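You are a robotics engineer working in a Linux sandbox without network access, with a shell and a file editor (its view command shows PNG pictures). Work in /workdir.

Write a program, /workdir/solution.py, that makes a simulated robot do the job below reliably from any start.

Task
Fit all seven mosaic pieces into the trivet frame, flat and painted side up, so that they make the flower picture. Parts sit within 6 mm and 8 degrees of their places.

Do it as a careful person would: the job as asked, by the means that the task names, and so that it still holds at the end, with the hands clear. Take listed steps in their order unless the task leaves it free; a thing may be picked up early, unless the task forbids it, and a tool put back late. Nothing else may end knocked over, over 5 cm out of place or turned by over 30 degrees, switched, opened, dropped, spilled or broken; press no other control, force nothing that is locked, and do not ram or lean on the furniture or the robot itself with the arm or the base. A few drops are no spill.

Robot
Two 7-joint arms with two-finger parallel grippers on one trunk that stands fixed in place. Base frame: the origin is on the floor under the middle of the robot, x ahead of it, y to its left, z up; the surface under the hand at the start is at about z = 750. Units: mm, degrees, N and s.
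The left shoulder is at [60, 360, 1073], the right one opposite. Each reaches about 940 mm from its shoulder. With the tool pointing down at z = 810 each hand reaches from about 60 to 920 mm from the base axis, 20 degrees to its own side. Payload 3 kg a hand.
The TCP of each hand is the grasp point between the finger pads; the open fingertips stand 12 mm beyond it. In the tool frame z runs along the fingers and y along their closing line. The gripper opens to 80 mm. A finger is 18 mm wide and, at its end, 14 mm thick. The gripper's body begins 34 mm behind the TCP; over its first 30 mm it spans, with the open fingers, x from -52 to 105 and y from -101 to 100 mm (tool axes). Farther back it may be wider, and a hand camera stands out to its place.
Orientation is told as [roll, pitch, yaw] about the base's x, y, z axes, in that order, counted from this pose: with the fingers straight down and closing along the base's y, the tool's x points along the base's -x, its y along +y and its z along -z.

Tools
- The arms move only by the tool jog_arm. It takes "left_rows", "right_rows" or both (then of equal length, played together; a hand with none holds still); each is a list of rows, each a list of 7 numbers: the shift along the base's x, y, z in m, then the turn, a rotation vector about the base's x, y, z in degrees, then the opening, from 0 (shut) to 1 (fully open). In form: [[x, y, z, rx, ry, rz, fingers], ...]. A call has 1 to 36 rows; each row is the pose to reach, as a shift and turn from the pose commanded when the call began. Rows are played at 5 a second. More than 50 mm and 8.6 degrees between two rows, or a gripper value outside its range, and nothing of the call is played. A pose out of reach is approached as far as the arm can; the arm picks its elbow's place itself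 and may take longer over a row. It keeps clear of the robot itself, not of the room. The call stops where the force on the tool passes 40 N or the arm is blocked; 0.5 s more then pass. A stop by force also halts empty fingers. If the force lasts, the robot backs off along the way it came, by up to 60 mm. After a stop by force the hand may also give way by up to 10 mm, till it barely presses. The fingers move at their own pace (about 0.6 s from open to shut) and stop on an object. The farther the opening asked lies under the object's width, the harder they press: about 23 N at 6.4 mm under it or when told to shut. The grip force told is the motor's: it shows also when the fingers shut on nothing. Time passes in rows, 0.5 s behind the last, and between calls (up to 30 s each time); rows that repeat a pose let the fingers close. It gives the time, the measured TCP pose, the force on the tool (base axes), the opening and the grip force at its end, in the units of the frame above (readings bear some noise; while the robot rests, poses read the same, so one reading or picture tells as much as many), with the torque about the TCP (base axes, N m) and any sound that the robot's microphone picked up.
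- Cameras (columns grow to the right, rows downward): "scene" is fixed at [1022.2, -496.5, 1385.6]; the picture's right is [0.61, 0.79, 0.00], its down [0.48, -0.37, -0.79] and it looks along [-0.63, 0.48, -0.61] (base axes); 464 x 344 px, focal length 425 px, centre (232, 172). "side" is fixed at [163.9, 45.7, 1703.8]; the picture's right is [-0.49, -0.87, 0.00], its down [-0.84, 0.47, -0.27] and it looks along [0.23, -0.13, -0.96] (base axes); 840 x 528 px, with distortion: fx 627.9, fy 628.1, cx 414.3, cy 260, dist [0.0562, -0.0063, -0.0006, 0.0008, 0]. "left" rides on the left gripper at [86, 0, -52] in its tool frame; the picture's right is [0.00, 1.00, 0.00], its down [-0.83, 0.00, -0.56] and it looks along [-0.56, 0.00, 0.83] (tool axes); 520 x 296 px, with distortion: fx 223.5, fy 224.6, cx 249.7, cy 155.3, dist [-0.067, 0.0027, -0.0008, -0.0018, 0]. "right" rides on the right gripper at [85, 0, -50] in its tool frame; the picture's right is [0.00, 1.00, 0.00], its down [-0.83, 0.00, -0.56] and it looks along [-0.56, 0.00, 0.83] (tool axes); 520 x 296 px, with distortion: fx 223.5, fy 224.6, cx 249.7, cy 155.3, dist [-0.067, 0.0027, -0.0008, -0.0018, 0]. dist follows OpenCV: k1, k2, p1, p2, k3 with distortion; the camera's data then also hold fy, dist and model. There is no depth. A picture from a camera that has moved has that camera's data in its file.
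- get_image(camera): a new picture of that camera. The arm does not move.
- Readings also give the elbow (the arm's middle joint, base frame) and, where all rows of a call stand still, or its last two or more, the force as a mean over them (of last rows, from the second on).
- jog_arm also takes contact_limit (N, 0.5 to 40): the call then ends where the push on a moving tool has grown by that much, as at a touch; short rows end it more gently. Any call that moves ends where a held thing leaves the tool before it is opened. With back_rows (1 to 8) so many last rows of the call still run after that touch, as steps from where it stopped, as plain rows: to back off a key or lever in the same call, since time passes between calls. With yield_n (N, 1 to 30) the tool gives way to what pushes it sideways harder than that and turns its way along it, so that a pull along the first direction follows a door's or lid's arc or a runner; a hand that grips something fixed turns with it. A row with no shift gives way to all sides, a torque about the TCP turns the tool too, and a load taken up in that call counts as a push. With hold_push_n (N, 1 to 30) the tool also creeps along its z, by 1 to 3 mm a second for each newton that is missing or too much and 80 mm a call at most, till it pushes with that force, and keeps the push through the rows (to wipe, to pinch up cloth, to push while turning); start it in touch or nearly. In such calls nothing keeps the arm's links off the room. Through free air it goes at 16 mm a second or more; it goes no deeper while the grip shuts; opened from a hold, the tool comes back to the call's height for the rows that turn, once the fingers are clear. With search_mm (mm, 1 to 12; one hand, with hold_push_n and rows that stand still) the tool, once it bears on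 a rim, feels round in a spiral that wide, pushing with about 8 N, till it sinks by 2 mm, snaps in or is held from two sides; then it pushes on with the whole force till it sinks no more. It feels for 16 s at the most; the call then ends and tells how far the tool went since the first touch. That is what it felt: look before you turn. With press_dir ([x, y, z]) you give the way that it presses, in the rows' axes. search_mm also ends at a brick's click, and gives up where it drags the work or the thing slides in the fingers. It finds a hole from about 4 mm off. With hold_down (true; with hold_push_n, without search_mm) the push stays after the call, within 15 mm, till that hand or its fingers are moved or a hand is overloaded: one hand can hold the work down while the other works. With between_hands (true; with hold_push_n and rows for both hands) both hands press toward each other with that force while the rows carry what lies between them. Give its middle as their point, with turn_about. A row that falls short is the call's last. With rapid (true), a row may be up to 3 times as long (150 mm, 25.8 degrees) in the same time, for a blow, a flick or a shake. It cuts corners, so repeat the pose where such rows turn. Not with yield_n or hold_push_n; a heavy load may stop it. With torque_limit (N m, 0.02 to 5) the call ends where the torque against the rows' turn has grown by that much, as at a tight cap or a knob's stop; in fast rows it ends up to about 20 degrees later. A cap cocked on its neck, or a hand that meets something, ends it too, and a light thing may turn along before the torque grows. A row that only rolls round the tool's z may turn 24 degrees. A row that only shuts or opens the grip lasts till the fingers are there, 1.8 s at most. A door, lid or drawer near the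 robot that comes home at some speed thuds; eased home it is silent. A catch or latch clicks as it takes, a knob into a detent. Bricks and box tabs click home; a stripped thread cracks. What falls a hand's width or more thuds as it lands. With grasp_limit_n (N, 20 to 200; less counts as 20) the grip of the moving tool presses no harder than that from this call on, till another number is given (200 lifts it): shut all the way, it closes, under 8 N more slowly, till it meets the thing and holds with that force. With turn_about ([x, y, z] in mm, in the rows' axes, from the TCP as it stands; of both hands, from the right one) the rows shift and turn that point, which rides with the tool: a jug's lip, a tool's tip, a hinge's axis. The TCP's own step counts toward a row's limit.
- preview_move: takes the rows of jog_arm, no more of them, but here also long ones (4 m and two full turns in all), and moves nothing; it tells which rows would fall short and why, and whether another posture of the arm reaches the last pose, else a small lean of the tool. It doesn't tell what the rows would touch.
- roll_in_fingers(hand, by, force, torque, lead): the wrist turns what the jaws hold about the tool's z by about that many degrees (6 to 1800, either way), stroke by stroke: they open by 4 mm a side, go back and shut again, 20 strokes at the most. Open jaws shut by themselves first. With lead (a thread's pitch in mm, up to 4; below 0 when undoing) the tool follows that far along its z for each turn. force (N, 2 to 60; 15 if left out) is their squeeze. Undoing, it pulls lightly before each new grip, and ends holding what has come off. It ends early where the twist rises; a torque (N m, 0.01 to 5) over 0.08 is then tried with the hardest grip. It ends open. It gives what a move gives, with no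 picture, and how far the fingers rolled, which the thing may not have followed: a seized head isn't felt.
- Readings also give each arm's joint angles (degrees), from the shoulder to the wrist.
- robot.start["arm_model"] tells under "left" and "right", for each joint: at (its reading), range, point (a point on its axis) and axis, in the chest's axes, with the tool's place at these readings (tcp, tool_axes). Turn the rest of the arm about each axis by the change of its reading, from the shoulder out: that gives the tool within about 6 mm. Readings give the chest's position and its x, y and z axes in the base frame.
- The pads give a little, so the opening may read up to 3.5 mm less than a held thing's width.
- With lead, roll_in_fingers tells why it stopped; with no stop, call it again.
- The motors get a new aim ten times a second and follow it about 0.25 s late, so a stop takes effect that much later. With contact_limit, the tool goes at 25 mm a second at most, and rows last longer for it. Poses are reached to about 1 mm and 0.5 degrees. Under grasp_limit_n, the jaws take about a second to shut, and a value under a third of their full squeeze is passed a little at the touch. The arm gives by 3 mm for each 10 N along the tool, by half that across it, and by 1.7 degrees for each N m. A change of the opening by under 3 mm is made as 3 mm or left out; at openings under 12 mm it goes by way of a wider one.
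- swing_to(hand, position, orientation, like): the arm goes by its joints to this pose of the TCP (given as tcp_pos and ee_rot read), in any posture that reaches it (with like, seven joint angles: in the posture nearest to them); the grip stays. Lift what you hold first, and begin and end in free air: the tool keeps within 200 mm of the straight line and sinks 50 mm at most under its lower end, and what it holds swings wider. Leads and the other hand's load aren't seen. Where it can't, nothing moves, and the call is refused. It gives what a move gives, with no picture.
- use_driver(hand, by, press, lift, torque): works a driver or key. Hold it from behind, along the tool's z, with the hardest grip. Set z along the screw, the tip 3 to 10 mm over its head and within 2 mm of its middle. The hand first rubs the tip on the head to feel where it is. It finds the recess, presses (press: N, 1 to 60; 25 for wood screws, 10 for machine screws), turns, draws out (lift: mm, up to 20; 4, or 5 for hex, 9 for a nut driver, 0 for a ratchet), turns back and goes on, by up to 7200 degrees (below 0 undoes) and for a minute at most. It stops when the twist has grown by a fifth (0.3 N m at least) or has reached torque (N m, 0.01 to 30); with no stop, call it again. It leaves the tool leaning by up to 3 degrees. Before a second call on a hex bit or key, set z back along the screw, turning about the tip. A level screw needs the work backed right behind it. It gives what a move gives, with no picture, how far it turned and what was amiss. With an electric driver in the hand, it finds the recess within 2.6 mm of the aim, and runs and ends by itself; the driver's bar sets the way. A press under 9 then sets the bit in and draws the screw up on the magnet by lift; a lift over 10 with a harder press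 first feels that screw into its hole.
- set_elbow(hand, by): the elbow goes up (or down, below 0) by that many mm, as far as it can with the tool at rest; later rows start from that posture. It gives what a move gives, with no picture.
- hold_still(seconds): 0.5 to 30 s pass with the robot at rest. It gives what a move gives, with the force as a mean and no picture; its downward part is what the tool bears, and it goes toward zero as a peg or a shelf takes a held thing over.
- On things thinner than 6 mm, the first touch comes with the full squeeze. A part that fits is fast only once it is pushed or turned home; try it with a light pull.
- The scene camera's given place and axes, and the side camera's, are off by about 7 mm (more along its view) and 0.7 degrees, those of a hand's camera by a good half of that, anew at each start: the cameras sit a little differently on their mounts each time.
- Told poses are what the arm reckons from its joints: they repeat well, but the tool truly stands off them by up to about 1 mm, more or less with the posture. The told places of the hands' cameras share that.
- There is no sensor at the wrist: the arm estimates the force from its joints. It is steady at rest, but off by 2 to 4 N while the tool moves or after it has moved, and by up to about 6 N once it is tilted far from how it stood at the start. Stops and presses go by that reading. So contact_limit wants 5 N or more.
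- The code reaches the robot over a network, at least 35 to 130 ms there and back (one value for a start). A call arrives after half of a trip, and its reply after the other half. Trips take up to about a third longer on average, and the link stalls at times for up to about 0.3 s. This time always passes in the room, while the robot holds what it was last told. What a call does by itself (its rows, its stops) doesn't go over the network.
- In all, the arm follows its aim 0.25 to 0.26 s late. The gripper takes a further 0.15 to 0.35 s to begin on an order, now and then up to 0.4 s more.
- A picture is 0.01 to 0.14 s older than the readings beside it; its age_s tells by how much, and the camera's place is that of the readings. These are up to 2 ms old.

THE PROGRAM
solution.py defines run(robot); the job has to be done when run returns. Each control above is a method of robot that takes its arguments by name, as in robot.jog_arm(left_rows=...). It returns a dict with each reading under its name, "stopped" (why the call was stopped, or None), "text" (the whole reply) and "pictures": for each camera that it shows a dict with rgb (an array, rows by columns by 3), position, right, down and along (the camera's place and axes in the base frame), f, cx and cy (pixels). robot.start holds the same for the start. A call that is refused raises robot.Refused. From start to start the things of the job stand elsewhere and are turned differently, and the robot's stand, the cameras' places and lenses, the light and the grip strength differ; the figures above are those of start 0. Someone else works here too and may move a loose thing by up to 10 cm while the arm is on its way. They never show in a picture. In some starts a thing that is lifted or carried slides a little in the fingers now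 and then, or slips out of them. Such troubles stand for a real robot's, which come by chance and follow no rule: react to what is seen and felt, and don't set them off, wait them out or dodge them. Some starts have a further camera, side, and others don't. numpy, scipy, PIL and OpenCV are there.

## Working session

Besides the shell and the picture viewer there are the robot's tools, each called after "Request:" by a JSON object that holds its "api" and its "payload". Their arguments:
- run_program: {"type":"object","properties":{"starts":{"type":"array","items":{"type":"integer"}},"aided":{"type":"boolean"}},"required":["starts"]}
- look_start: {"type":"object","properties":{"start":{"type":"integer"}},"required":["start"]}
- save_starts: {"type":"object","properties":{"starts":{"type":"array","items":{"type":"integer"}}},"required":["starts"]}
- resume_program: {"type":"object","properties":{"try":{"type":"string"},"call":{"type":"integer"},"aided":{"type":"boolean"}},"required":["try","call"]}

Start 0 reads:
clock: 0.0
left_tcp_pos: [618.1, 197.6, 1022.1]
left_ee_rot: [0.0, -0.1, -0.1]
left_contact_force: [0.0, 0.0, 0.0]
left_wrist_torque: [0.0, 0.0, 0.0]
left_width: 80.0
left_gripper_force: 0.1
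left_joint angles: [11.2, 8.4, 5.2, 115.3, -0.9, 56.2, 16.8]
left_elbow: [184.1, 328.1, 1374.1]
right_tcp_pos: [538.3, -308.7, 1071.5]
right_ee_rot: [0.0, 0.1, -0.1]
right_contact_force: [0.0, 0.0, 0.0]
right_wrist_torque: [0.0, 0.0, 0.0]
right_width: 80.0
right_gripper_force: 0.0
right_joint angles: [1.2, -11.3, 4.7, 131.2, 1.1, 60.1, 5.4]
right_elbow: [79.1, -352.9, 1399.0]
chest position: [-0.1, 0.1, 1073.0]
chest axes: [[1.0, 0.0, 0.0], [0.0, 1.0, 0.0], [0.0, 0.0, 1.0]]
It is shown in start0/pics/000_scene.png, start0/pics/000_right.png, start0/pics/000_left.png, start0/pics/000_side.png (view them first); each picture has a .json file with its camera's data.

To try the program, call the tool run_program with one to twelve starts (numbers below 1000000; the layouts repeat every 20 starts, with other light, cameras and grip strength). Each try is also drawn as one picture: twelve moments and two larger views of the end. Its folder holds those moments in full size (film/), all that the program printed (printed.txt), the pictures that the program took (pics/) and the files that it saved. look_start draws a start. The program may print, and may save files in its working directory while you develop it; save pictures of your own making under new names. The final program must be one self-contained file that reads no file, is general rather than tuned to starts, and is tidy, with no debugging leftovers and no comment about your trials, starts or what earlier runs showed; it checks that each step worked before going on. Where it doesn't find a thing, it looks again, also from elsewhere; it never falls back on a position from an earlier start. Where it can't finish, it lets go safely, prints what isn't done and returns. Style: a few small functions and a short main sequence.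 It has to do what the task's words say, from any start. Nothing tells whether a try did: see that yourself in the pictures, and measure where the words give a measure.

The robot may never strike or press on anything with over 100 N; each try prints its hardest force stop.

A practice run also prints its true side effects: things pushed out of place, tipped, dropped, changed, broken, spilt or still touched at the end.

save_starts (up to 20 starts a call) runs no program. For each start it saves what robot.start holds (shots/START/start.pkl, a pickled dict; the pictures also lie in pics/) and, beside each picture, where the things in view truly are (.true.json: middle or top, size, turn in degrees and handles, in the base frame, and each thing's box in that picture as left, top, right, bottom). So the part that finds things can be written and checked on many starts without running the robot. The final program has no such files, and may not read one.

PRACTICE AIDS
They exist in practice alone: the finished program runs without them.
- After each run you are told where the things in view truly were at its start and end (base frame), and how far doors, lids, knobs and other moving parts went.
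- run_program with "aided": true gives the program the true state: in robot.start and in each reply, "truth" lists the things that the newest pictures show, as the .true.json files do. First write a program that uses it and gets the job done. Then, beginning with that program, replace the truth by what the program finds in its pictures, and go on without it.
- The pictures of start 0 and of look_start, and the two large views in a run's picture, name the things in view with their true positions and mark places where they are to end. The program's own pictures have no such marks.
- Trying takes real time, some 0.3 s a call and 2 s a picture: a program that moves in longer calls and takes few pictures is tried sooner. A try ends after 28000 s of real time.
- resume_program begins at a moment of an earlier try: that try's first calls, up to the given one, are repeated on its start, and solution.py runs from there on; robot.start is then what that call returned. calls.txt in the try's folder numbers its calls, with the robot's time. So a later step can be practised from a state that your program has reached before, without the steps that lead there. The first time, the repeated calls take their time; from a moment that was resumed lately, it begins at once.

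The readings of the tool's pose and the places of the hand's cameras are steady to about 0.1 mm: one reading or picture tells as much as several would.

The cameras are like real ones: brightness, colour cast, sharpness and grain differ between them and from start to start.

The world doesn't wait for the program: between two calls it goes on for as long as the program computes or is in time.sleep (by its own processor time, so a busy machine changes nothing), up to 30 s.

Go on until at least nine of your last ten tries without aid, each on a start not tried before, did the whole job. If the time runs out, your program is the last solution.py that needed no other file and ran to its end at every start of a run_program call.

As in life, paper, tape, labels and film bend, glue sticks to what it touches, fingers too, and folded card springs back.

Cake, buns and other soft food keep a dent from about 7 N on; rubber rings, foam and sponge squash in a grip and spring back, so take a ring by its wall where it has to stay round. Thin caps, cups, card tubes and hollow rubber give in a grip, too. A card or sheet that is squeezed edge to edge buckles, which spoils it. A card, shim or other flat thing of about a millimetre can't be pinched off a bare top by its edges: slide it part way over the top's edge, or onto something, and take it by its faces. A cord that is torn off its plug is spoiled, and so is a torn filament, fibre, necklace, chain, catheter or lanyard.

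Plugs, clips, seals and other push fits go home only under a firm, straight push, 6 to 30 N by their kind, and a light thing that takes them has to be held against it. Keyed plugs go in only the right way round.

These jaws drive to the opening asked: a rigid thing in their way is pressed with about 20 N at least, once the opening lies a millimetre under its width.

```bash
cd /workdir; ls -laR . | head -50; cat start0/pics/*.json; nproc; python3 -c "import numpy, scipy, cv2, PIL; print(numpy.__version__, scipy.__version__, cv2.__version__)"
```

```text
.:
total 16
drwxr-xr-x  4 agent agent 4096 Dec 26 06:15 .
drwxr-xr-x 22 root  root  4096 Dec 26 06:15 ..
drwxr-xr-x  2 agent agent 4096 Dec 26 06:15 pics
drwxr-xr-x  3 agent agent 4096 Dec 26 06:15 start0

./pics:
total 8
drwxr-xr-x 2 agent agent 4096 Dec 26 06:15 .
drwxr-xr-x 4 agent agent 4096 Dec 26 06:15 ..

./start0:
total 12
drwxr-xr-x 3 agent agent 4096 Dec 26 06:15 .
drwxr-xr-x 4 agent agent 4096 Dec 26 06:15 ..
drwxr-xr-x 2 agent agent 4096 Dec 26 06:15 pics

./start0/pics:
total 1384
drwxr-xr-x 2 agent agent   4096 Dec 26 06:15 .
drwxr-xr-x 3 agent agent   4096 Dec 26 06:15 ..
-rw-r--r-- 1 agent agent    273 Jan  1  1970 000_left.json
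-rw-r--r-- 1 agent agent 226678 Jan  1  1970 000_left.png
-rw-r--r-- 1 agent agent    271 Jan  1  1970 000_right.json
-rw-r--r-- 1 agent agent 230361 Jan  1  1970 000_right.png
-rw-r--r-- 1 agent agent    197 Jan  1  1970 000_scene.json
-rw-r--r-- 1 agent agent 288867 Jan  1  1970 000_scene.png
-rw-r--r-- 1 agent agent    274 Jan  1  1970 000_side.json
-rw-r--r-- 1 agent agent 637607 Jan  1  1970 000_side.png
{"position": [531.7, 197.5, 1074.3], "right": [0.0017, 1.0, 0.0004], "down": [0.8259, -0.0016, 0.5639], "along": [0.5639, -0.0006, -0.8259], "f": 223.5, "cx": 249.7, "cy": 155.3, "fy": 224.6, "dist": [-0.067, 0.0027, -0.0008, -0.0018, 0], "model": "radial", "age_s": 0.022}{"position": [453.8, -309.6, 1121.8], "right": [0.0028, 1.0, 0.0018], "down": [0.8272, -0.0033, 0.562], "along": [0.562, -0.0001, -0.8272], "f": 223.5, "cx": 249.7, "cy": 155.3, "fy": 224.6, "dist": [-0.067, 0.0027, -0.0008, -0.0018, 0], "model": "radial", "age_s": 0.04}{"position": [1022.2, -496.5, 1385.6], "right": [0.6082, 0.7938, 0.0], "down": [0.4832, -0.3703, -0.7933], "along": [-0.6297, 0.4825, -0.6088], "f": 425.0, "cx": 232.0, "cy": 172.0, "age_s": 0.025}{"position": [163.9, 45.7, 1703.8], "right": [-0.4912, -0.871, 0.0], "down": [-0.8396, 0.4735, -0.2661], "along": [0.2318, -0.1307, -0.9639], "f": 627.9, "cx": 414.3, "cy": 260.0, "fy": 628.1, "dist": [0.0562, -0.0063, -0.0006, 0.0008, 0], "model": "radial", "age_s": 0.016}2
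2.3.5 1.16.1 4.12.0
```

View /workdir/start0/pics/000_scene.png

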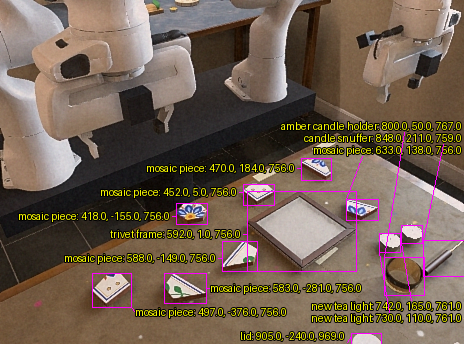

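View /workdir/start0/pics/000_right.png

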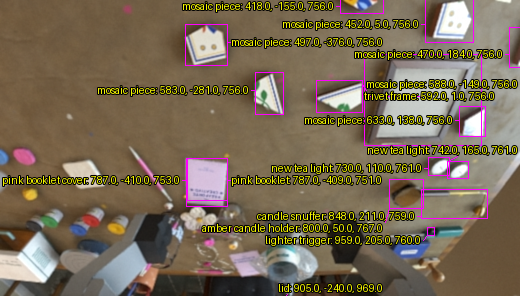

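View /workdir/start0/pics/000_left.png

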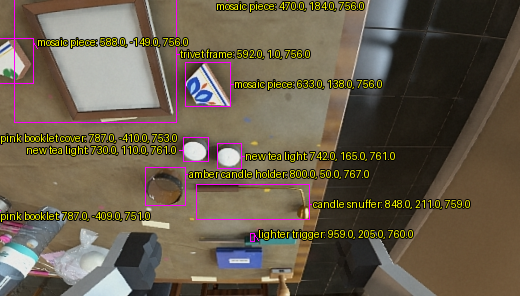

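View /workdir/start0/pics/000_side.png

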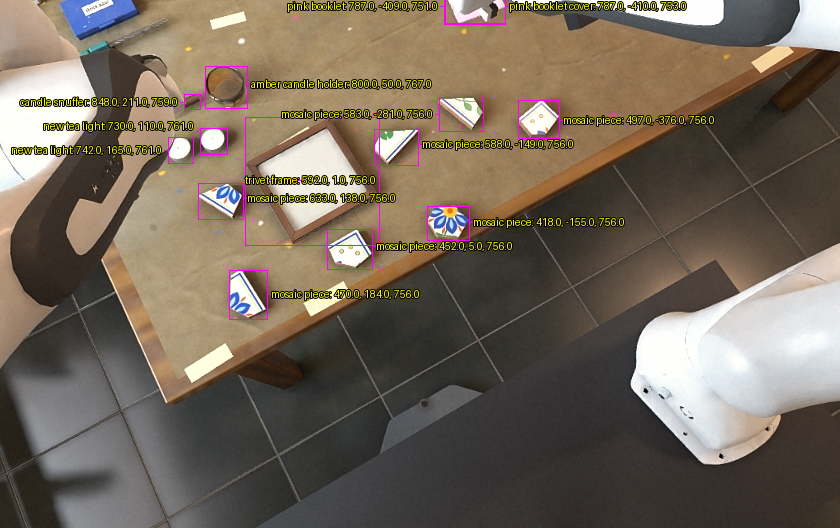

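Request:
{"api": "save_starts", "payload": {"starts": [0,1,2,3,4,5,6,7,8,9,10,11,12,13,14,15,16,17,18,19]}}

```text
shots/0: start.pkl, pics/000_scene.true.json, pics/000_right.true.json, pics/000_left.true.json, pics/000_side.true.json
shots/1: start.pkl, pics/000_scene.true.json, pics/000_right.true.json, pics/000_left.true.json, pics/000_side.true.json
shots/2: start.pkl, pics/000_scene.true.json, pics/000_right.true.json, pics/000_left.true.json, pics/000_side.true.json
shots/3: start.pkl, pics/000_scene.true.json, pics/000_right.true.json, pics/000_left.true.json, pics/000_side.true.json
shots/4: start.pkl, pics/000_scene.true.json, pics/000_right.true.json, pics/000_left.true.json, pics/000_side.true.json
shots/5: start.pkl, pics/000_scene.true.json, pics/000_right.true.json, pics/000_left.true.json, pics/000_side.true.json
shots/6: start.pkl, pics/000_scene.true.json, pics/000_right.true.json, pics/000_left.true.json, pics/000_side.true.json
shots/7: start.pkl, pics/000_scene.true.json, pics/000_right.true.json, pics/000_left.true.json, pics/000_side.true.json
shots/8: start.pkl, pics/000_scene.true.json, pics/000_right.true.json, pics/000_left.true.json, pics/000_side.true.json
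shots/9: start.pkl, pics/000_scene.true.json, pics/000_right.true.json, pics/000_left.true.json, pics/000_side.true.json
shots/10: start.pkl, pics/000_scene.true.json, pics/000_right.true.json, pics/000_left.true.json, pics/000_side.true.json
shots/11: start.pkl, pics/000_scene.true.json, pics/000_right.true.json, pics/000_left.true.json, pics/000_side.true.json
shots/12: start.pkl, pics/000_scene.true.json, pics/000_right.true.json, pics/000_left.true.json, pics/000_side.true.json
shots/13: start.pkl, pics/000_scene.true.json, pics/000_right.true.json, pics/000_left.true.json, pics/000_side.true.json
shots/14: start.pkl, pics/000_scene.true.json, pics/000_right.true.json, pics/000_left.true.json, pics/000_side.true.json
shots/15: start.pkl, pics/000_scene.true.json, pics/000_right.true.json, pics/000_left.true.json, pics/000_side.true.json
shots/16: start.pkl, pics/000_scene.true.json, pics/000_right.true.json, pics/000_left.true.json, pics/000_side.true.json
shots/17: start.pkl, pics/000_scene.true.json, pics/000_right.true.json, pics/000_left.true.json, pics/000_side.true.json
shots/18: start.pkl, pics/000_scene.true.json, pics/000_right.true.json, pics/000_left.true.json, pics/000_side.true.json
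shots/19: start.pkl, pics/000_scene.true.json, pics/000_right.true.json, pics/000_left.true.json, pics/000_side.true.json
```

```bash
cd /workdir; ls -R shots/0 shots/1; cat shots/0/pics/000_side.true.json; echo; python3 -c "
import pickle
s=pickle.load(open('shots/0/start.pkl','rb'))
for k,v in s.items():
    if k=='pictures':
        for c,p in v.items(): print(c,{a:(b if a!='rgb' else b.shape) for a,b in p.items()})
    else: print(k,repr(v))
"
```

```text
shots/0:
pics
start.pkl

shots/0/pics:
000_left.json
000_left.png
000_left.true.json
000_right.json
000_right.png
000_right.true.json
000_scene.json
000_scene.png
000_scene.true.json
000_side.json
000_side.png
000_side.true.json

shots/1:
pics
start.pkl

shots/1/pics:
000_left.json
000_left.png
000_left.true.json
000_right.json
000_right.png
000_right.true.json
000_scene.json
000_scene.png
000_scene.true.json
000_side.json
000_side.png
000_side.true.json
{"time_s": 0.0, "things": [{"name": "trivet frame", "centre": [592.0, 1.0, 756.0], "size": [158.0, 158.0, 12.0], "yaw": -88.0, "tilt": 0, "foot_top_z": [750.0, 762.0], "box": [245, 117, 379, 245]}, {"name": "mosaic piece", "centre": [418.0, -155.0, 756.0], "size": [64.0, 57.0, 12.0], "yaw": -105.0, "tilt": 0, "foot_top_z": [750.0, 762.0], "box": [427, 206, 469, 240]}, {"name": "mosaic piece", "centre": [497.0, -376.0, 756.0], "size": [50.0, 56.0, 12.0], "yaw": -168.0, "tilt": 0, "foot_top_z": [750.0, 762.0], "box": [518, 100, 559, 138]}, {"name": "mosaic piece", "centre": [633.0, 138.0, 756.0], "size": [68.0, 42.0, 12.0], "yaw": 28.0, "tilt": 0, "foot_top_z": [750.0, 762.0], "box": [198, 183, 243, 219]}, {"name": "mosaic piece", "centre": [470.0, 184.0, 756.0], "size": [44.0, 76.0, 12.0], "yaw": -85.0, "tilt": 0, "foot_top_z": [750.0, 762.0], "box": [229, 270, 267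, 319]}, {"name": "mosaic piece", "centre": [452.0, 5.0, 756.0], "size": [53.0, 57.0, 12.0], "yaw": 2.0, "tilt": 0, "foot_top_z": [750.0, 762.0], "box": [327, 229, 372, 269]}, {"name": "mosaic piece", "centre": [583.0, -281.0, 756.0], "size": [76.0, 42.0, 12.0], "yaw": -162.0, "tilt": 0, "foot_top_z": [750.0, 762.0], "box": [439, 97, 483, 131]}, {"name": "mosaic piece", "centre": [588.0, -149.0, 756.0], "size": [44.0, 76.0, 12.0], "yaw": 20.0, "tilt": 0, "foot_top_z": [750.0, 762.0], "box": [374, 129, 418, 165]}, {"name": "new tea light", "centre": [742.0, 165.0, 761.0], "size": [38.0, 38.0, 22.0], "yaw": -90.0, "tilt": 0, "foot_top_z": [750.0, 772.0], "box": [168, 137, 193, 163]}, {"name": "new tea light", "centre": [730.0, 110.0, 761.0], "size": [38.0, 38.0, 22.0], "yaw": -90.0, "tilt": 0, "foot_top_z": [750.0, 772.0], "box": [200, 128, 227, 154]}, {"name": "candle snuffer", "centre": [848.0, 211.0, 759.0], "size": [222.0, 25.0, 78.0], "yaw": -90.0, "tilt": 94, "foot_top_z": [744.0, 775.0], "box": [184, 94, 200, 109]}, {"name": "amber candle holder", "centre": [800.0, 50.0, 767.0], "size": [64.0, 62.0, 34.0], "yaw": -90.0, "tilt": 0, "foot_top_z": [750.0, 784.0], "box": [205, 66, 247, 108]}, {"name": "lid", "centre": [905.0, -240.0, 969.0], "size": [31.0, 31.0, 16.0], "yaw": -50.0, "tilt": 0, "foot_top_z": [961.0, 977.0]}, {"name": "pink booklet cover", "centre": [787.0, -410.0, 753.0], "handles": [[781.0, -450.0, 753.0]], "moves": "turns", "axis": [-0.99, 0.14, 0.0], "pivot": [793.0, -366.0, 752.0], "now": -0.0, "shut_open": [0.0, 178.0], "box": [445, -8, 505, 23]}, {"name": "pink booklet", "centre": [787.0, -409.0, 751.0], "size": [88.0, 131.0, 2.0], "yaw": -98.0, "tilt": 0, "foot_top_z": [750.0, 752.0], "box": [444, -9, 505, 24]}, {"name": "lighter trigger", "centre":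 [959.0, 205.0, 760.0], "handles": [[960.0, 200.0, 760.0]], "moves": "slides", "axis": [0.0, 1.0, 0.0], "now": -0.0, "shut_open": [0.0, 8.0]}]}
stopped None
text 'clock: 0.0\nleft_tcp_pos: [618.1, 197.6, 1022.1]\nleft_ee_rot: [0.0, -0.1, -0.1]\nleft_contact_force: [0.0, 0.0, 0.0]\nleft_wrist_torque: [0.0, 0.0, 0.0]\nleft_width: 80.0\nleft_gripper_force: 0.1\nleft_joint angles: [11.2, 8.4, 5.2, 115.3, -0.9, 56.2, 16.8]\nleft_elbow: [184.1, 328.1, 1374.1]\nright_tcp_pos: [538.3, -308.7, 1071.5]\nright_ee_rot: [0.0, 0.1, -0.1]\nright_contact_force: [0.0, 0.0, 0.0]\nright_wrist_torque: [0.0, 0.0, 0.0]\nright_width: 80.0\nright_gripper_force: 0.0\nright_joint angles: [1.2, -11.3, 4.7, 131.2, 1.1, 60.1, 5.4]\nright_elbow: [79.1, -352.9, 1399.0]\nchest position: [-0.1, 0.1, 1073.0]\nchest axes: [[1.0, 0.0, 0.0], [0.0, 1.0, 0.0], [0.0, 0.0, 1.0]]'
clock 0.0
left_tcp_pos [618.1, 197.6, 1022.1]
left_ee_rot [0.0, -0.1, -0.1]
left_contact_force [0.0, 0.0, 0.0]
left_wrist_torque [0.0, 0.0, 0.0]
left_width 80.0
left_gripper_force 0.1
left_joint angles [11.2, 8.4, 5.2, 115.3, -0.9, 56.2, 16.8]
left_elbow [184.1, 328.1, 1374.1]
right_tcp_pos [538.3, -308.7, 1071.5]
right_ee_rot [0.0, 0.1, -0.1]
right_contact_force [0.0, 0.0, 0.0]
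right_wrist_torque [0.0, 0.0, 0.0]
right_width 80.0
right_gripper_force 0.0
right_joint angles [1.2, -11.3, 4.7, 131.2, 1.1, 60.1, 5.4]
right_elbow [79.1, -352.9, 1399.0]
chest position [-0.1, 0.1, 1073.0]
chest axes [[1.0, 0.0, 0.0], [0.0, 1.0, 0.0], [0.0, 0.0, 1.0]]
scene {'position': array([1022.2, -496.5, 1385.6]), 'right': array([0.6082, 0.7938, 0.    ]), 'down': array([ 0.4832, -0.3703, -0.7933]), 'along': array([-0.6297,  0.4825, -0.6088]), 'f': 425.0, 'cx': 232.0, 'cy': 172.0, 'age_s': 0.025, 'rgb': (344, 464, 3)}
right {'position': array([ 453.8, -309.6, 1121.8]), 'right': array([0.0028, 1.    , 0.0018]), 'down': array([ 0.8272, -0.0033,  0.562 ]), 'along': array([ 5.620e-01, -1.000e-04, -8.272e-01]), 'f': 223.5, 'cx': 249.7, 'cy': 155.3, 'fy': 224.6, 'dist': array([-0.067 ,  0.0027, -0.0008, -0.0018,  0.    ]), 'model': 'radial', 'age_s': 0.04, 'rgb': (296, 520, 3)}
left {'position': array([ 531.7,  197.5, 1074.3]), 'right': array([1.7e-03, 1.0e+00, 4.0e-04]), 'down': array([ 0.8259, -0.0016,  0.5639]), 'along': array([ 5.639e-01, -6.000e-04, -8.259e-01]), 'f': 223.5, 'cx': 249.7, 'cy': 155.3, 'fy': 224.6, 'dist': array([-0.067 ,  0.0027, -0.0008, -0.0018,  0.    ]), 'model': 'radial', 'age_s': 0.022, 'rgb': (296, 520, 3)}
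side {'position': array([ 163.9,   45.7, 1703.8]), 'right': array([-0.4912, -0.871 ,  0.    ]), 'down': array([-0.8396,  0.4735, -0.2661]), 'along': array([ 0.2318, -0.1307, -0.9639]), 'f': 627.9, 'cx': 414.3, 'cy': 260.0, 'fy': 628.1, 'dist': array([ 0.0562, -0.0063, -0.0006,  0.0008,  0.    ]), 'model': 'radial', 'age_s': 0.016, 'rgb': (528, 840, 3)}
arm_model {'left': {'at': [11.17, 8.41, 5.24, 115.34, -0.92, 56.21, 16.82], 'range': [[-164.0, 164.0], [-99.0, 99.0], [-164.0, 164.0], [6.0, 174.0], [-164.0, 164.0], [-33.0, 179.0], [-209.0, 119.0]], 'point': [[60.0, 360.0, 0.0], [60.0, 360.0, 0.0], [105.3, 351.0, 312.6], [183.6, 327.9, 300.6], [533.5, 223.2, 156.1], [533.5, 223.2, 156.1], [617.9, 197.6, 49.2]], 'axis': [[0.0, 0.0, -1.0], [0.1938, 0.981, 0.0], [-0.1435, 0.0283, -0.9892], [0.2816, 0.9595, -0.0134], [-0.7961, 0.2413, 0.555], [0.2902, 0.957, 0.0], [-0.0013, 0.0004, 1.0]], 'slides': [False, False, False, False, False, False, False], 'tcp': [618.0, 197.6, -50.8], 'tool_axes': [[-1.0, 0.0009, -0.0013], [0.0009, 1.0, -0.0004], [0.0013, -0.0004, -1.0]]}, 'right': {'at': [1.21, -11.26, 4.69, 131.2, 1.11, 60.08, 5.36], 'range': [[-164.0, 164.0], [-99.0, 99.0], [-164.0, 164.0], [6.0, 174.0], [-164.0, 164.0], [-33.0, 179.0], [-209.0, 119.0]], 'point': [[60.0, -360.0, 0.0], [60.0, -360.0, 0.0], [-1.7, -361.3, 309.9], [78.8, -352.9, 326.0], [450.9, -316.9, 205.6], [450.9, -316.9, 205.6], [538.5, -308.8, 98.5]], 'axis': [[0.0, 0.0, 1.0], [-0.0211, 0.9998, 0.0], [-0.1952, -0.0041, 0.9808], [-0.1012, 0.9947, -0.016], [0.8626, 0.0797, -0.4995], [-0.0916, 0.9958, 0.0008], [-0.0009, 0.0007, -1.0]], 'slides': [False, False, False, False, False, False, False], 'tcp': [538.4, -308.7, -1.5], 'tool_axes': [[-1.0, 0.0018, 0.0009], [0.0018, 1.0, 0.0007], [-0.0009, 0.0007, -1.0]]}}
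```

Request:
{"api": "look_start", "payload": {"start": 1}}

```text
clock: 0.0
left_tcp_pos: [615.0, 252.6, 1087.3]
left_ee_rot: [0.0, 0.1, -0.1]
left_contact_force: [0.0, 0.0, 0.0]
left_wrist_torque: [0.0, 0.0, 0.0]
left_width: 80.0
left_gripper_force: 0.1
left_joint angles: [7.9, 2.4, 3.1, 113.1, -0.1, 64.6, 10.9]
left_elbow: [154.0, 341.9, 1385.0]
right_tcp_pos: [511.1, -152.4, 999.3]
right_ee_rot: [0.0, 0.1, 0.0]
right_contact_force: [0.0, 0.0, 0.0]
right_wrist_torque: [0.0, 0.0, 0.0]
right_width: 80.0
right_gripper_force: 0.0
right_joint angles: [20.1, -3.4, 4.6, 133.9, 0.4, 49.5, 24.4]
right_elbow: [117.0, -332.0, 1393.0]
chest position: [0.0, -0.1, 1073.0]
chest axes: [[1.0, -0.0002, 0.0], [0.0002, 1.0, 0.0], [0.0, 0.0, 1.0]]
pictures: runs/002_start1/pics/000_scene.png, runs/002_start1/pics/000_right.png, runs/002_start1/pics/000_left.png, runs/002_start1/pics/000_side.png
```

```bash
cd /workdir; cat > lst.py <<'E'
import json,glob,pickle
for s in range(20):
    seen={}
    for f in glob.glob(f'shots/{s}/pics/*.true.json'):
        for t in json.load(open(f))['things']:
            seen[(t['name'],tuple(t.get('centre',t.get('top',[]))))]=t
    st=pickle.load(open(f'shots/{s}/start.pkl','rb'))
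    print('==',s,[(c,p['rgb'].shape[:2],p['f']) for c,p in st['pictures'].items()],st['left_tcp_pos'],st['right_tcp_pos'], st['chest position'])
    for k,t in sorted(seen.items()):
        if 'mosaic' in k[0] or 'trivet' in k[0]: print('  ',t['name'],t['centre'],t['size'],t['yaw'],t['tilt'],t['foot_top_z'])
    print('   other:',[(k[0],k[1]) for k in seen if not('mosaic' in k[0] or 'trivet' in k[0])])
E
python3 lst.py
```

```text
== 0 [('scene', (344, 464), 425.0), ('right', (296, 520), 223.5), ('left', (296, 520), 223.5), ('side', (528, 840), 627.9)] [618.1, 197.6, 1022.1] [538.3, -308.7, 1071.5] [-0.1, 0.1, 1073.0]
   mosaic piece [418.0, -155.0, 756.0] [64.0, 57.0, 12.0] -105.0 0 [750.0, 762.0]
   mosaic piece [452.0, 5.0, 756.0] [53.0, 57.0, 12.0] 2.0 0 [750.0, 762.0]
   mosaic piece [470.0, 184.0, 756.0] [44.0, 76.0, 12.0] -85.0 0 [750.0, 762.0]
   mosaic piece [497.0, -376.0, 756.0] [50.0, 56.0, 12.0] -168.0 0 [750.0, 762.0]
   mosaic piece [583.0, -281.0, 756.0] [76.0, 42.0, 12.0] -162.0 0 [750.0, 762.0]
   mosaic piece [588.0, -149.0, 756.0] [44.0, 76.0, 12.0] 20.0 0 [750.0, 762.0]
   mosaic piece [633.0, 138.0, 756.0] [68.0, 42.0, 12.0] 28.0 0 [750.0, 762.0]
   trivet frame [592.0, 1.0, 756.0] [158.0, 158.0, 12.0] -88.0 0 [750.0, 762.0]
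   other: [('new tea light', (742.0, 165.0, 761.0)), ('new tea light', (730.0, 110.0, 761.0)), ('candle snuffer', (848.0, 211.0, 759.0)), ('amber candle holder', (800.0, 50.0, 767.0)), ('lid', (905.0, -240.0, 969.0)), ('pink booklet cover', (787.0, -410.0, 753.0)), ('pink booklet', (787.0, -409.0, 751.0)), ('lighter trigger', (959.0, 205.0, 760.0))]
== 1 [('scene', (344, 464), 367.9), ('right', (296, 520), 223.5), ('left', (296, 520), 223.5), ('side', (528, 840), 541.2)] [615.0, 252.6, 1087.3] [511.1, -152.4, 999.3] [0.0, -0.1, 1073.0]
   mosaic piece [574.0, 138.0, 756.0] [50.0, 56.0, 12.0] 98.0 0 [750.0, 762.0]
   mosaic piece [582.0, 304.0, 756.0] [53.0, 57.0, 12.0] 0.0 0 [750.0, 762.0]
   mosaic piece [588.0, -301.0, 756.0] [64.0, 57.0, 12.0] -24.0 0 [750.0, 762.0]
   mosaic piece [595.0, 214.0, 756.0] [44.0, 76.0, 12.0] -76.0 0 [750.0, 762.0]
   mosaic piece [616.0, -196.0, 756.0] [76.0, 42.0, 12.0] 140.0 0 [750.0, 762.0]
   mosaic piece [685.0, -302.0, 756.0] [44.0, 76.0, 12.0] 85.0 0 [750.0, 762.0]
   mosaic piece [783.0, 275.0, 756.0] [68.0, 42.0, 12.0] -25.0 0 [750.0, 762.0]
   trivet frame [727.0, 6.0, 756.0] [158.0, 158.0, 12.0] -154.0 0 [750.0, 762.0]
   other: [('new tea light', (892.0, 215.0, 761.0)), ('new tea light', (880.0, 160.0, 761.0))]
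== 2 [('scene', (344, 464), 351.7), ('right', (296, 520), 223.5), ('left', (296, 520), 223.5), ('side', (528, 840), 492.5)] [481.1, 182.2, 988.2] [588.9, -313.0, 1062.4] [0.1, 0.1, 1073.1]
   mosaic piece [587.0, 356.0, 756.0] [53.0, 57.0, 12.0] -40.0 0 [750.0, 762.0]
   mosaic piece [604.0, -284.0, 756.0] [50.0, 56.0, 12.0] 43.0 0 [750.0, 762.0]
   mosaic piece [624.0, 262.0, 756.0] [44.0, 76.0, 12.0] 60.0 0 [750.0, 762.0]
   mosaic piece [652.0, -51.0, 756.0] [44.0, 76.0, 12.0] 172.0 0 [750.0, 762.0]
   mosaic piece [661.0, -147.0, 756.0] [64.0, 57.0, 12.0] 69.0 0 [750.0, 762.0]
   mosaic piece [742.0, -283.0, 756.0] [76.0, 42.0, 12.0] 125.0 0 [750.0, 762.0]
   mosaic piece [772.0, 239.0, 756.0] [68.0, 42.0, 12.0] -174.0 0 [750.0, 762.0]
   trivet frame [706.0, 103.0, 756.0] [158.0, 158.0, 12.0] -93.0 0 [750.0, 762.0]
   other: []
== 3 [('scene', (344, 464), 435.6), ('right', (296, 520), 223.5), ('left', (296, 520), 223.5), ('side', (528, 840), 709.6)] [532.2, 304.5, 992.8] [588.8, -162.3, 1032.0] [-0.2, -0.0, 1073.1]
   mosaic piece [566.0, 27.0, 756.0] [44.0, 76.0, 12.0] -15.0 0 [750.0, 762.0]
   mosaic piece [578.0, 321.0, 756.0] [53.0, 57.0, 12.0] 0.0 0 [750.0, 762.0]
   mosaic piece [604.0, -150.0, 756.0] [64.0, 57.0, 12.0] 17.0 0 [750.0, 762.0]
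   mosaic piece [655.0, 381.0, 756.0] [44.0, 76.0, 12.0] -180.0 0 [750.0, 762.0]
   mosaic piece [711.0, -125.0, 756.0] [76.0, 42.0, 12.0] 116.0 0 [750.0, 762.0]
   mosaic piece [752.0, 347.0, 756.0] [68.0, 42.0, 12.0] 65.0 0 [750.0, 762.0]
   mosaic piece [773.0, 25.0, 756.0] [50.0, 56.0, 12.0] 175.0 0 [750.0, 762.0]
   trivet frame [692.0, 177.0, 756.0] [158.0, 158.0, 12.0] -95.0 0 [750.0, 762.0]
   other: [('new tea light', (880.0, 260.0, 761.0)), ('new tea light', (892.0, 315.0, 761.0))]
== 4 [('scene', (344, 464), 422.5), ('right', (296, 520), 223.5), ('left', (296, 520), 223.5), ('side', (528, 840), 709.6)] [515.4, 174.1, 1059.7] [536.4, -217.3, 1009.2] [-0.0, -0.2, 1073.1]
   mosaic piece [449.0, -72.0, 756.0] [44.0, 76.0, 12.0] 160.0 0 [750.0, 762.0]
   mosaic piece [450.0, 59.0, 756.0] [44.0, 76.0, 12.0] 162.0 0 [750.0, 762.0]
   mosaic piece [472.0, -188.0, 756.0] [76.0, 42.0, 12.0] -89.0 0 [750.0, 762.0]
   mosaic piece [487.0, -300.0, 756.0] [64.0, 57.0, 12.0] -61.0 0 [750.0, 762.0]
   mosaic piece [534.0, 214.0, 756.0] [53.0, 57.0, 12.0] -21.0 0 [750.0, 762.0]
   mosaic piece [585.0, 305.0, 756.0] [68.0, 42.0, 12.0] 157.0 0 [750.0, 762.0]
   mosaic piece [626.0, -151.0, 756.0] [50.0, 56.0, 12.0] 23.0 0 [750.0, 762.0]
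   trivet frame [607.0, 55.0, 756.0] [158.0, 158.0, 12.0] 3.0 0 [750.0, 762.0]
   other: [('new tea light', (730.0, 160.0, 761.0)), ('lid', (905.0, -190.0, 969.0)), ('new tea light', (742.0, 215.0, 761.0)), ('pink booklet cover', (787.0, -360.0, 753.0)), ('pink booklet', (787.0, -359.0, 751.0)), ('water bottle', (905.0, -190.0, 862.0)), ('candle glass', (870.0, -302.0, 780.0)), ('amber candle holder', (800.0, 100.0, 767.0))]
== 5 [('scene', (344, 464), 411.7), ('right', (296, 520), 223.5), ('left', (296, 520), 223.5), ('side', (528, 840), 709.6)] [518.0, 252.3, 1040.4] [568.3, -288.0, 1039.2] [-0.1, 0.1, 1072.9]
   mosaic piece [588.0, -139.0, 756.0] [64.0, 57.0, 12.0] -74.0 0 [750.0, 762.0]
   mosaic piece [591.0, 399.0, 756.0] [53.0, 57.0, 12.0] 54.0 0 [750.0, 762.0]
   mosaic piece [626.0, 248.0, 756.0] [44.0, 76.0, 12.0] 34.0 0 [750.0, 762.0]
   mosaic piece [728.0, 380.0, 756.0] [68.0, 42.0, 12.0] 150.0 0 [750.0, 762.0]
   mosaic piece [738.0, 230.0, 756.0] [44.0, 76.0, 12.0] -116.0 0 [750.0, 762.0]
   mosaic piece [763.0, -97.0, 756.0] [50.0, 56.0, 12.0] 13.0 0 [750.0, 762.0]
   mosaic piece [778.0, -224.0, 756.0] [76.0, 42.0, 12.0] -103.0 0 [750.0, 762.0]
   trivet frame [751.0, 68.0, 756.0] [158.0, 158.0, 12.0] -9.0 0 [750.0, 762.0]
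   other: []
== 6 [('scene', (344, 464), 472.6), ('right', (296, 520), 223.5), ('left', (296, 520), 223.5), ('side', (528, 840), 630.9)] [611.3, 211.3, 1031.3] [545.9, -270.5, 1071.4] [-0.2, 0.1, 1073.1]
   mosaic piece [545.0, 40.0, 756.0] [50.0, 56.0, 12.0] 18.0 0 [750.0, 762.0]
   mosaic piece [560.0, -193.0, 756.0] [44.0, 76.0, 12.0] 130.0 0 [750.0, 762.0]
   mosaic piece [565.0, 197.0, 756.0] [53.0, 57.0, 12.0] -162.0 0 [750.0, 762.0]
   mosaic piece [595.0, -353.0, 756.0] [64.0, 57.0, 12.0] 95.0 0 [750.0, 762.0]
   mosaic piece [683.0, 247.0, 756.0] [68.0, 42.0, 12.0] -140.0 0 [750.0, 762.0]
   mosaic piece [684.0, 160.0, 756.0] [44.0, 76.0, 12.0] -91.0 0 [750.0, 762.0]
   mosaic piece [704.0, -225.0, 756.0] [76.0, 42.0, 12.0] 57.0 0 [750.0, 762.0]
   trivet frame [692.0, 21.0, 756.0] [158.0, 158.0, 12.0] -170.0 0 [750.0, 762.0]
   other: [('new tea light', (842.0, 165.0, 761.0)), ('new tea light', (830.0, 110.0, 761.0)), ('candle snuffer', (948.0, 211.0, 759.0)), ('amber candle holder', (900.0, 50.0, 767.0))]
== 7 [('scene', (344, 464), 379.1), ('right', (296, 520), 223.5), ('left', (296, 520), 223.5), ('side', (528, 840), 709.6)] [589.6, 179.4, 1030.1] [499.5, -285.2, 1029.2] [-0.0, 0.1, 1072.9]
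   mosaic piece [640.0, 43.0, 756.0] [64.0, 57.0, 12.0] -173.0 0 [750.0, 762.0]
   mosaic piece [705.0, 270.0, 756.0] [53.0, 57.0, 12.0] -98.0 0 [750.0, 762.0]
   mosaic piece [725.0, -220.0, 756.0] [44.0, 76.0, 12.0] -41.0 0 [750.0, 762.0]
   mosaic piece [757.0, -123.0, 756.0] [50.0, 56.0, 12.0] -157.0 0 [750.0, 762.0]
   mosaic piece [816.0, 299.0, 756.0] [68.0, 42.0, 12.0] -32.0 0 [750.0, 762.0]
   mosaic piece [826.0, 203.0, 756.0] [44.0, 76.0, 12.0] -130.0 0 [750.0, 762.0]
   mosaic piece [831.0, -236.0, 756.0] [76.0, 42.0, 12.0] -26.0 0 [750.0, 762.0]
   trivet frame [779.0, 43.0, 756.0] [158.0, 158.0, 12.0] -97.0 0 [750.0, 762.0]
   other: [('new tea light', (930.0, 160.0, 761.0)), ('new tea light', (942.0, 215.0, 761.0))]
== 8 [('scene', (344, 464), 408.4), ('right', (296, 520), 223.5), ('left', (296, 520), 223.5), ('side', (528, 840), 709.6)] [559.3, 283.1, 1027.1] [530.2, -129.8, 1044.3] [-0.1, 0.0, 1073.0]
   mosaic piece [487.0, 172.0, 756.0] [44.0, 76.0, 12.0] 36.0 0 [750.0, 762.0]
   mosaic piece [521.0, 11.0, 756.0] [64.0, 57.0, 12.0] -87.0 0 [750.0, 762.0]
   mosaic piece [553.0, -108.0, 756.0] [50.0, 56.0, 12.0] 11.0 0 [750.0, 762.0]
   mosaic piece [559.0, 374.0, 756.0] [68.0, 42.0, 12.0] -68.0 0 [750.0, 762.0]
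   mosaic piece [592.0, 286.0, 756.0] [44.0, 76.0, 12.0] 95.0 0 [750.0, 762.0]
   mosaic piece [666.0, -95.0, 756.0] [76.0, 42.0, 12.0] -19.0 0 [750.0, 762.0]
   mosaic piece [681.0, 369.0, 756.0] [53.0, 57.0, 12.0] 110.0 0 [750.0, 762.0]
   trivet frame [664.0, 126.0, 756.0] [158.0, 158.0, 12.0] -94.0 0 [750.0, 762.0]
   other: [('new tea light', (780.0, 260.0, 761.0)), ('new tea light', (792.0, 315.0, 761.0)), ('amber candle holder', (850.0, 200.0, 767.0)), ('candle snuffer', (898.0, 361.0, 759.0)), ('lid', (955.0, -90.0, 969.0)), ('pink booklet cover', (837.0, -260.0, 753.0)), ('pink booklet', (837.0, -259.0, 751.0))]
== 9 [('scene', (344, 464), 392.4), ('right', (296, 520), 223.5), ('left', (296, 520), 223.5), ('side', (528, 840), 623.2)] [480.1, 70.7, 1042.4] [446.2, -329.6, 1006.9] [0.1, -0.1, 1072.9]
   mosaic piece [617.0, 92.0, 756.0] [44.0, 76.0, 12.0] 168.0 0 [750.0, 762.0]
   mosaic piece [646.0, -94.0, 756.0] [44.0, 76.0, 12.0] -140.0 0 [750.0, 762.0]
   mosaic piece [666.0, -215.0, 756.0] [50.0, 56.0, 12.0] 0.0 0 [750.0, 762.0]
   mosaic piece [670.0, -340.0, 756.0] [64.0, 57.0, 12.0] 113.0 0 [750.0, 762.0]
   mosaic piece [684.0, 186.0, 756.0] [68.0, 42.0, 12.0] -7.0 0 [750.0, 762.0]
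   mosaic piece [693.0, 79.0, 756.0] [53.0, 57.0, 12.0] 171.0 0 [750.0, 762.0]
   mosaic piece [775.0, -309.0, 756.0] [76.0, 42.0, 12.0] 89.0 0 [750.0, 762.0]
   trivet frame [819.0, -85.0, 756.0] [158.0, 158.0, 12.0] 106.0 0 [750.0, 762.0]
   other: []
== 10 [('scene', (344, 464), 472.6), ('right', (296, 520), 223.5), ('left', (296, 520), 223.5), ('side', (528, 840), 627.2)] [622.1, 277.0, 1016.3] [575.1, -233.5, 1031.3] [0.0, 0.1, 1072.9]
   mosaic piece [583.0, 2.0, 756.0] [64.0, 57.0, 12.0] -20.0 0 [750.0, 762.0]
   mosaic piece [599.0, -350.0, 756.0] [44.0, 76.0, 12.0] -84.0 0 [750.0, 762.0]
   mosaic piece [647.0, -179.0, 756.0] [76.0, 42.0, 12.0] -97.0 0 [750.0, 762.0]
   mosaic piece [654.0, 158.0, 756.0] [44.0, 76.0, 12.0] 9.0 0 [750.0, 762.0]
   mosaic piece [675.0, 263.0, 756.0] [53.0, 57.0, 12.0] -168.0 0 [750.0, 762.0]
   mosaic piece [752.0, 169.0, 756.0] [50.0, 56.0, 12.0] -55.0 0 [750.0, 762.0]
   mosaic piece [762.0, 295.0, 756.0] [68.0, 42.0, 12.0] 65.0 0 [750.0, 762.0]
   trivet frame [748.0, -9.0, 756.0] [158.0, 158.0, 12.0] 13.0 0 [750.0, 762.0]
   other: [('new tea light', (892.0, 215.0, 761.0)), ('new tea light', (880.0, 160.0, 761.0)), ('candle snuffer', (998.0, 261.0, 759.0))]
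== 11 [('scene', (344, 464), 390.3), ('right', (296, 520), 223.5), ('left', (296, 520), 223.5), ('side', (528, 840), 709.6)] [479.7, 72.4, 1044.5] [495.4, -359.6, 992.7] [-0.0, -0.2, 1073.0]
   mosaic piece [536.0, -136.0, 756.0] [64.0, 57.0, 12.0] -158.0 0 [750.0, 762.0]
   mosaic piece [549.0, -36.0, 756.0] [44.0, 76.0, 12.0] -77.0 0 [750.0, 762.0]
   mosaic piece [578.0, 136.0, 756.0] [53.0, 57.0, 12.0] 26.0 0 [750.0, 762.0]
   mosaic piece [593.0, -358.0, 756.0] [50.0, 56.0, 12.0] 142.0 0 [750.0, 762.0]
   mosaic piece [635.0, -209.0, 756.0] [44.0, 76.0, 12.0] -17.0 0 [750.0, 762.0]
   mosaic piece [687.0, 141.0, 756.0] [68.0, 42.0, 12.0] -149.0 0 [750.0, 762.0]
   mosaic piece [717.0, -313.0, 756.0] [76.0, 42.0, 12.0] 129.0 0 [750.0, 762.0]
   trivet frame [707.0, -23.0, 756.0] [158.0, 158.0, 12.0] -4.0 0 [750.0, 762.0]
   other: []
== 12 [('scene', (344, 464), 446.3), ('right', (296, 520), 223.5), ('left', (296, 520), 223.5), ('side', (528, 840), 472.2)] [630.1, 124.0, 1018.3] [521.0, -266.5, 1041.8] [-0.1, -0.0, 1073.0]
   mosaic piece [538.0, 210.0, 756.0] [44.0, 76.0, 12.0] -6.0 0 [750.0, 762.0]
   mosaic piece [560.0, -227.0, 756.0] [44.0, 76.0, 12.0] -68.0 0 [750.0, 762.0]
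   mosaic piece [594.0, -354.0, 756.0] [64.0, 57.0, 12.0] 166.0 0 [750.0, 762.0]
   mosaic piece [654.0, 191.0, 756.0] [68.0, 42.0, 12.0] -168.0 0 [750.0, 762.0]
   mosaic piece [680.0, 106.0, 756.0] [53.0, 57.0, 12.0] 143.0 0 [750.0, 762.0]
   mosaic piece [719.0, -327.0, 756.0] [76.0, 42.0, 12.0] 46.0 0 [750.0, 762.0]
   mosaic piece [731.0, -189.0, 756.0] [50.0, 56.0, 12.0] -113.0 0 [750.0, 762.0]
   trivet frame [606.0, -47.0, 756.0] [158.0, 158.0, 12.0] -76.0 0 [750.0, 762.0]
   other: [('new tea light', (830.0, 60.0, 761.0)), ('new tea light', (842.0, 115.0, 761.0)), ('amber candle holder', (900.0, 0.0, 767.0)), ('candle snuffer', (948.0, 161.0, 759.0))]
== 13 [('scene', (344, 464), 472.6), ('right', (296, 520), 223.5), ('left', (296, 520), 223.5), ('side', (528, 840), 709.6)] [616.5, 297.3, 1022.2] [565.0, -150.4, 1033.7] [-0.2, 0.1, 1073.0]
   mosaic piece [453.0, 101.0, 756.0] [44.0, 76.0, 12.0] -156.0 0 [750.0, 762.0]
   mosaic piece [508.0, -35.0, 756.0] [76.0, 42.0, 12.0] 75.0 0 [750.0, 762.0]
   mosaic piece [527.0, 260.0, 756.0] [44.0, 76.0, 12.0] 19.0 0 [750.0, 762.0]
   mosaic piece [632.0, -192.0, 756.0] [64.0, 57.0, 12.0] -7.0 0 [750.0, 762.0]
   mosaic piece [661.0, 345.0, 756.0] [53.0, 57.0, 12.0] -51.0 0 [750.0, 762.0]
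   mosaic piece [667.0, -115.0, 756.0] [50.0, 56.0, 12.0] 102.0 0 [750.0, 762.0]
   mosaic piece [686.0, 249.0, 756.0] [68.0, 42.0, 12.0] 119.0 0 [750.0, 762.0]
   trivet frame [644.0, 103.0, 756.0] [158.0, 158.0, 12.0] -93.0 0 [750.0, 762.0]
   other: [('new tea light', (792.0, 265.0, 761.0)), ('new tea light', (780.0, 210.0, 761.0)), ('candle snuffer', (898.0, 311.0, 759.0)), ('amber candle holder', (850.0, 150.0, 767.0)), ('pink booklet cover', (837.0, -310.0, 753.0)), ('pink booklet', (837.0, -309.0, 751.0)), ('water bottle', (955.0, -140.0, 862.0))]
== 14 [('scene', (344, 464), 459.1), ('right', (296, 520), 223.5), ('left', (296, 520), 223.5), ('side', (528, 840), 479.9)] [532.9, 142.6, 1056.2] [580.0, -318.6, 1062.2] [-0.0, 0.0, 1073.0]
   mosaic piece [596.0, -34.0, 756.0] [68.0, 42.0, 12.0] 12.0 0 [750.0, 762.0]
   mosaic piece [611.0, -293.0, 756.0] [64.0, 57.0, 12.0] -7.0 0 [750.0, 762.0]
   mosaic piece [629.0, 203.0, 756.0] [44.0, 76.0, 12.0] 112.0 0 [750.0, 762.0]
   mosaic piece [632.0, -157.0, 756.0] [44.0, 76.0, 12.0] -15.0 0 [750.0, 762.0]
   mosaic piece [733.0, -155.0, 756.0] [50.0, 56.0, 12.0] 167.0 0 [750.0, 762.0]
   mosaic piece [764.0, 144.0, 756.0] [53.0, 57.0, 12.0] 50.0 0 [750.0, 762.0]
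   mosaic piece [774.0, -320.0, 756.0] [76.0, 42.0, 12.0] 44.0 0 [750.0, 762.0]
   trivet frame [736.0, -1.0, 756.0] [158.0, 158.0, 12.0] -91.0 0 [750.0, 762.0]
   other: []
== 15 [('scene', (344, 464), 472.6), ('right', (296, 520), 223.5), ('left', (296, 520), 223.5), ('side', (528, 840), 598.1)] [530.7, 214.5, 993.8] [501.8, -233.2, 1037.5] [-0.1, 0.1, 1072.8]
   mosaic piece [648.0, 216.0, 756.0] [53.0, 57.0, 12.0] -78.0 0 [750.0, 762.0]
   mosaic piece [652.0, 120.0, 756.0] [68.0, 42.0, 12.0] -129.0 0 [750.0, 762.0]
   mosaic piece [701.0, -65.0, 756.0] [50.0, 56.0, 12.0] 58.0 0 [750.0, 762.0]
   mosaic piece [712.0, -172.0, 756.0] [64.0, 57.0, 12.0] -171.0 0 [750.0, 762.0]
   mosaic piece [763.0, 234.0, 756.0] [44.0, 76.0, 12.0] 172.0 0 [750.0, 762.0]
   mosaic piece [771.0, -288.0, 756.0] [76.0, 42.0, 12.0] -39.0 0 [750.0, 762.0]
   mosaic piece [818.0, -69.0, 756.0] [44.0, 76.0, 12.0] -120.0 0 [750.0, 762.0]
   trivet frame [794.0, 76.0, 756.0] [158.0, 158.0, 12.0] -89.0 0 [750.0, 762.0]
   other: []
== 16 [('scene', (344, 464), 453.5), ('right', (296, 520), 223.5), ('left', (296, 520), 223.5), ('side', (528, 840), 666.8)] [531.1, 198.3, 1070.8] [468.3, -295.0, 1059.1] [-0.0, -0.1, 1073.0]
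   mosaic piece [458.0, -104.0, 756.0] [44.0, 76.0, 12.0] -173.0 0 [750.0, 762.0]
   mosaic piece [490.0, -268.0, 756.0] [64.0, 57.0, 12.0] -118.0 0 [750.0, 762.0]
   mosaic piece [520.0, 178.0, 756.0] [53.0, 57.0, 12.0] -4.0 0 [750.0, 762.0]
   mosaic piece [541.0, 42.0, 756.0] [44.0, 76.0, 12.0] -32.0 0 [750.0, 762.0]
   mosaic piece [606.0, -260.0, 756.0] [76.0, 42.0, 12.0] -75.0 0 [750.0, 762.0]
   mosaic piece [615.0, 244.0, 756.0] [68.0, 42.0, 12.0] -90.0 0 [750.0, 762.0]
   mosaic piece [624.0, -152.0, 756.0] [50.0, 56.0, 12.0] 21.0 0 [750.0, 762.0]
   trivet frame [684.0, 42.0, 756.0] [158.0, 158.0, 12.0] -88.0 0 [750.0, 762.0]
   other: [('new tea light', (780.0, 160.0, 761.0)), ('new tea light', (792.0, 215.0, 761.0))]
== 17 [('scene', (344, 464), 410.7), ('right', (296, 520), 223.5), ('left', (296, 520), 223.5), ('side', (528, 840), 626.8)] [672.9, 161.2, 1095.0] [468.6, -215.2, 1048.9] [0.1, 0.1, 1073.1]
   mosaic piece [492.0, 104.0, 756.0] [68.0, 42.0, 12.0] 81.0 0 [750.0, 762.0]
   mosaic piece [501.0, -155.0, 756.0] [44.0, 76.0, 12.0] 82.0 0 [750.0, 762.0]
   mosaic piece [509.0, -54.0, 756.0] [44.0, 76.0, 12.0] 147.0 0 [750.0, 762.0]
   mosaic piece [560.0, 287.0, 756.0] [53.0, 57.0, 12.0] -114.0 0 [750.0, 762.0]
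   mosaic piece [579.0, -266.0, 756.0] [64.0, 57.0, 12.0] -126.0 0 [750.0, 762.0]
   mosaic piece [603.0, -103.0, 756.0] [50.0, 56.0, 12.0] 99.0 0 [750.0, 762.0]
   mosaic piece [680.0, -237.0, 756.0] [76.0, 42.0, 12.0] -103.0 0 [750.0, 762.0]
   trivet frame [634.0, 118.0, 756.0] [158.0, 158.0, 12.0] -84.0 0 [750.0, 762.0]
   other: [('new tea light', (780.0, 160.0, 761.0)), ('new tea light', (792.0, 215.0, 761.0)), ('amber candle holder', (850.0, 100.0, 767.0)), ('candle snuffer', (898.0, 261.0, 759.0))]
== 18 [('scene', (344, 464), 446.1), ('right', (296, 520), 223.5), ('left', (296, 520), 223.5), ('side', (528, 840), 514.5)] [454.2, 288.5, 1074.9] [521.9, -128.0, 1012.2] [0.1, -0.0, 1073.1]
   mosaic piece [515.0, 241.0, 756.0] [44.0, 76.0, 12.0] 19.0 0 [750.0, 762.0]
   mosaic piece [573.0, -201.0, 756.0] [44.0, 76.0, 12.0] -137.0 0 [750.0, 762.0]
   mosaic piece [589.0, -13.0, 756.0] [50.0, 56.0, 12.0] 128.0 0 [750.0, 762.0]
   mosaic piece [605.0, 326.0, 756.0] [53.0, 57.0, 12.0] -36.0 0 [750.0, 762.0]
   mosaic piece [691.0, -94.0, 756.0] [64.0, 57.0, 12.0] -111.0 0 [750.0, 762.0]
   mosaic piece [699.0, 355.0, 756.0] [68.0, 42.0, 12.0] 51.0 0 [750.0, 762.0]
   mosaic piece [712.0, -278.0, 756.0] [76.0, 42.0, 12.0] -41.0 0 [750.0, 762.0]
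   trivet frame [696.0, 167.0, 756.0] [158.0, 158.0, 12.0] 101.0 0 [750.0, 762.0]
   other: []
== 19 [('scene', (344, 464), 378.7), ('right', (296, 520), 223.5), ('left', (296, 520), 223.5), ('side', (528, 840), 709.6)] [579.3, 206.8, 995.8] [594.4, -289.5, 1016.6] [-0.1, -0.1, 1073.1]
   mosaic piece [476.0, 248.0, 756.0] [68.0, 42.0, 12.0] 35.0 0 [750.0, 762.0]
   mosaic piece [486.0, -82.0, 756.0] [44.0, 76.0, 12.0] 21.0 0 [750.0, 762.0]
   mosaic piece [487.0, 99.0, 756.0] [53.0, 57.0, 12.0] -104.0 0 [750.0, 762.0]
   mosaic piece [500.0, -235.0, 756.0] [64.0, 57.0, 12.0] -169.0 0 [750.0, 762.0]
   mosaic piece [578.0, 193.0, 756.0] [44.0, 76.0, 12.0] 123.0 0 [750.0, 762.0]
   mosaic piece [602.0, -183.0, 756.0] [50.0, 56.0, 12.0] 161.0 0 [750.0, 762.0]
   mosaic piece [610.0, -312.0, 756.0] [76.0, 42.0, 12.0] 79.0 0 [750.0, 762.0]
   trivet frame [627.0, 0.0, 756.0] [158.0, 158.0, 12.0] -98.0 0 [750.0, 762.0]
   other: [('new tea light', (792.0, 165.0, 761.0)), ('new tea light', (780.0, 110.0, 761.0)), ('lid', (955.0, -240.0, 969.0)), ('pink booklet cover', (837.0, -410.0, 753.0)), ('pink booklet', (837.0, -409.0, 751.0)), ('candle snuffer', (898.0, 211.0, 759.0)), ('amber candle holder', (850.0, 50.0, 767.0)), ('water bottle', (955.0, -240.0, 862.0))]
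```

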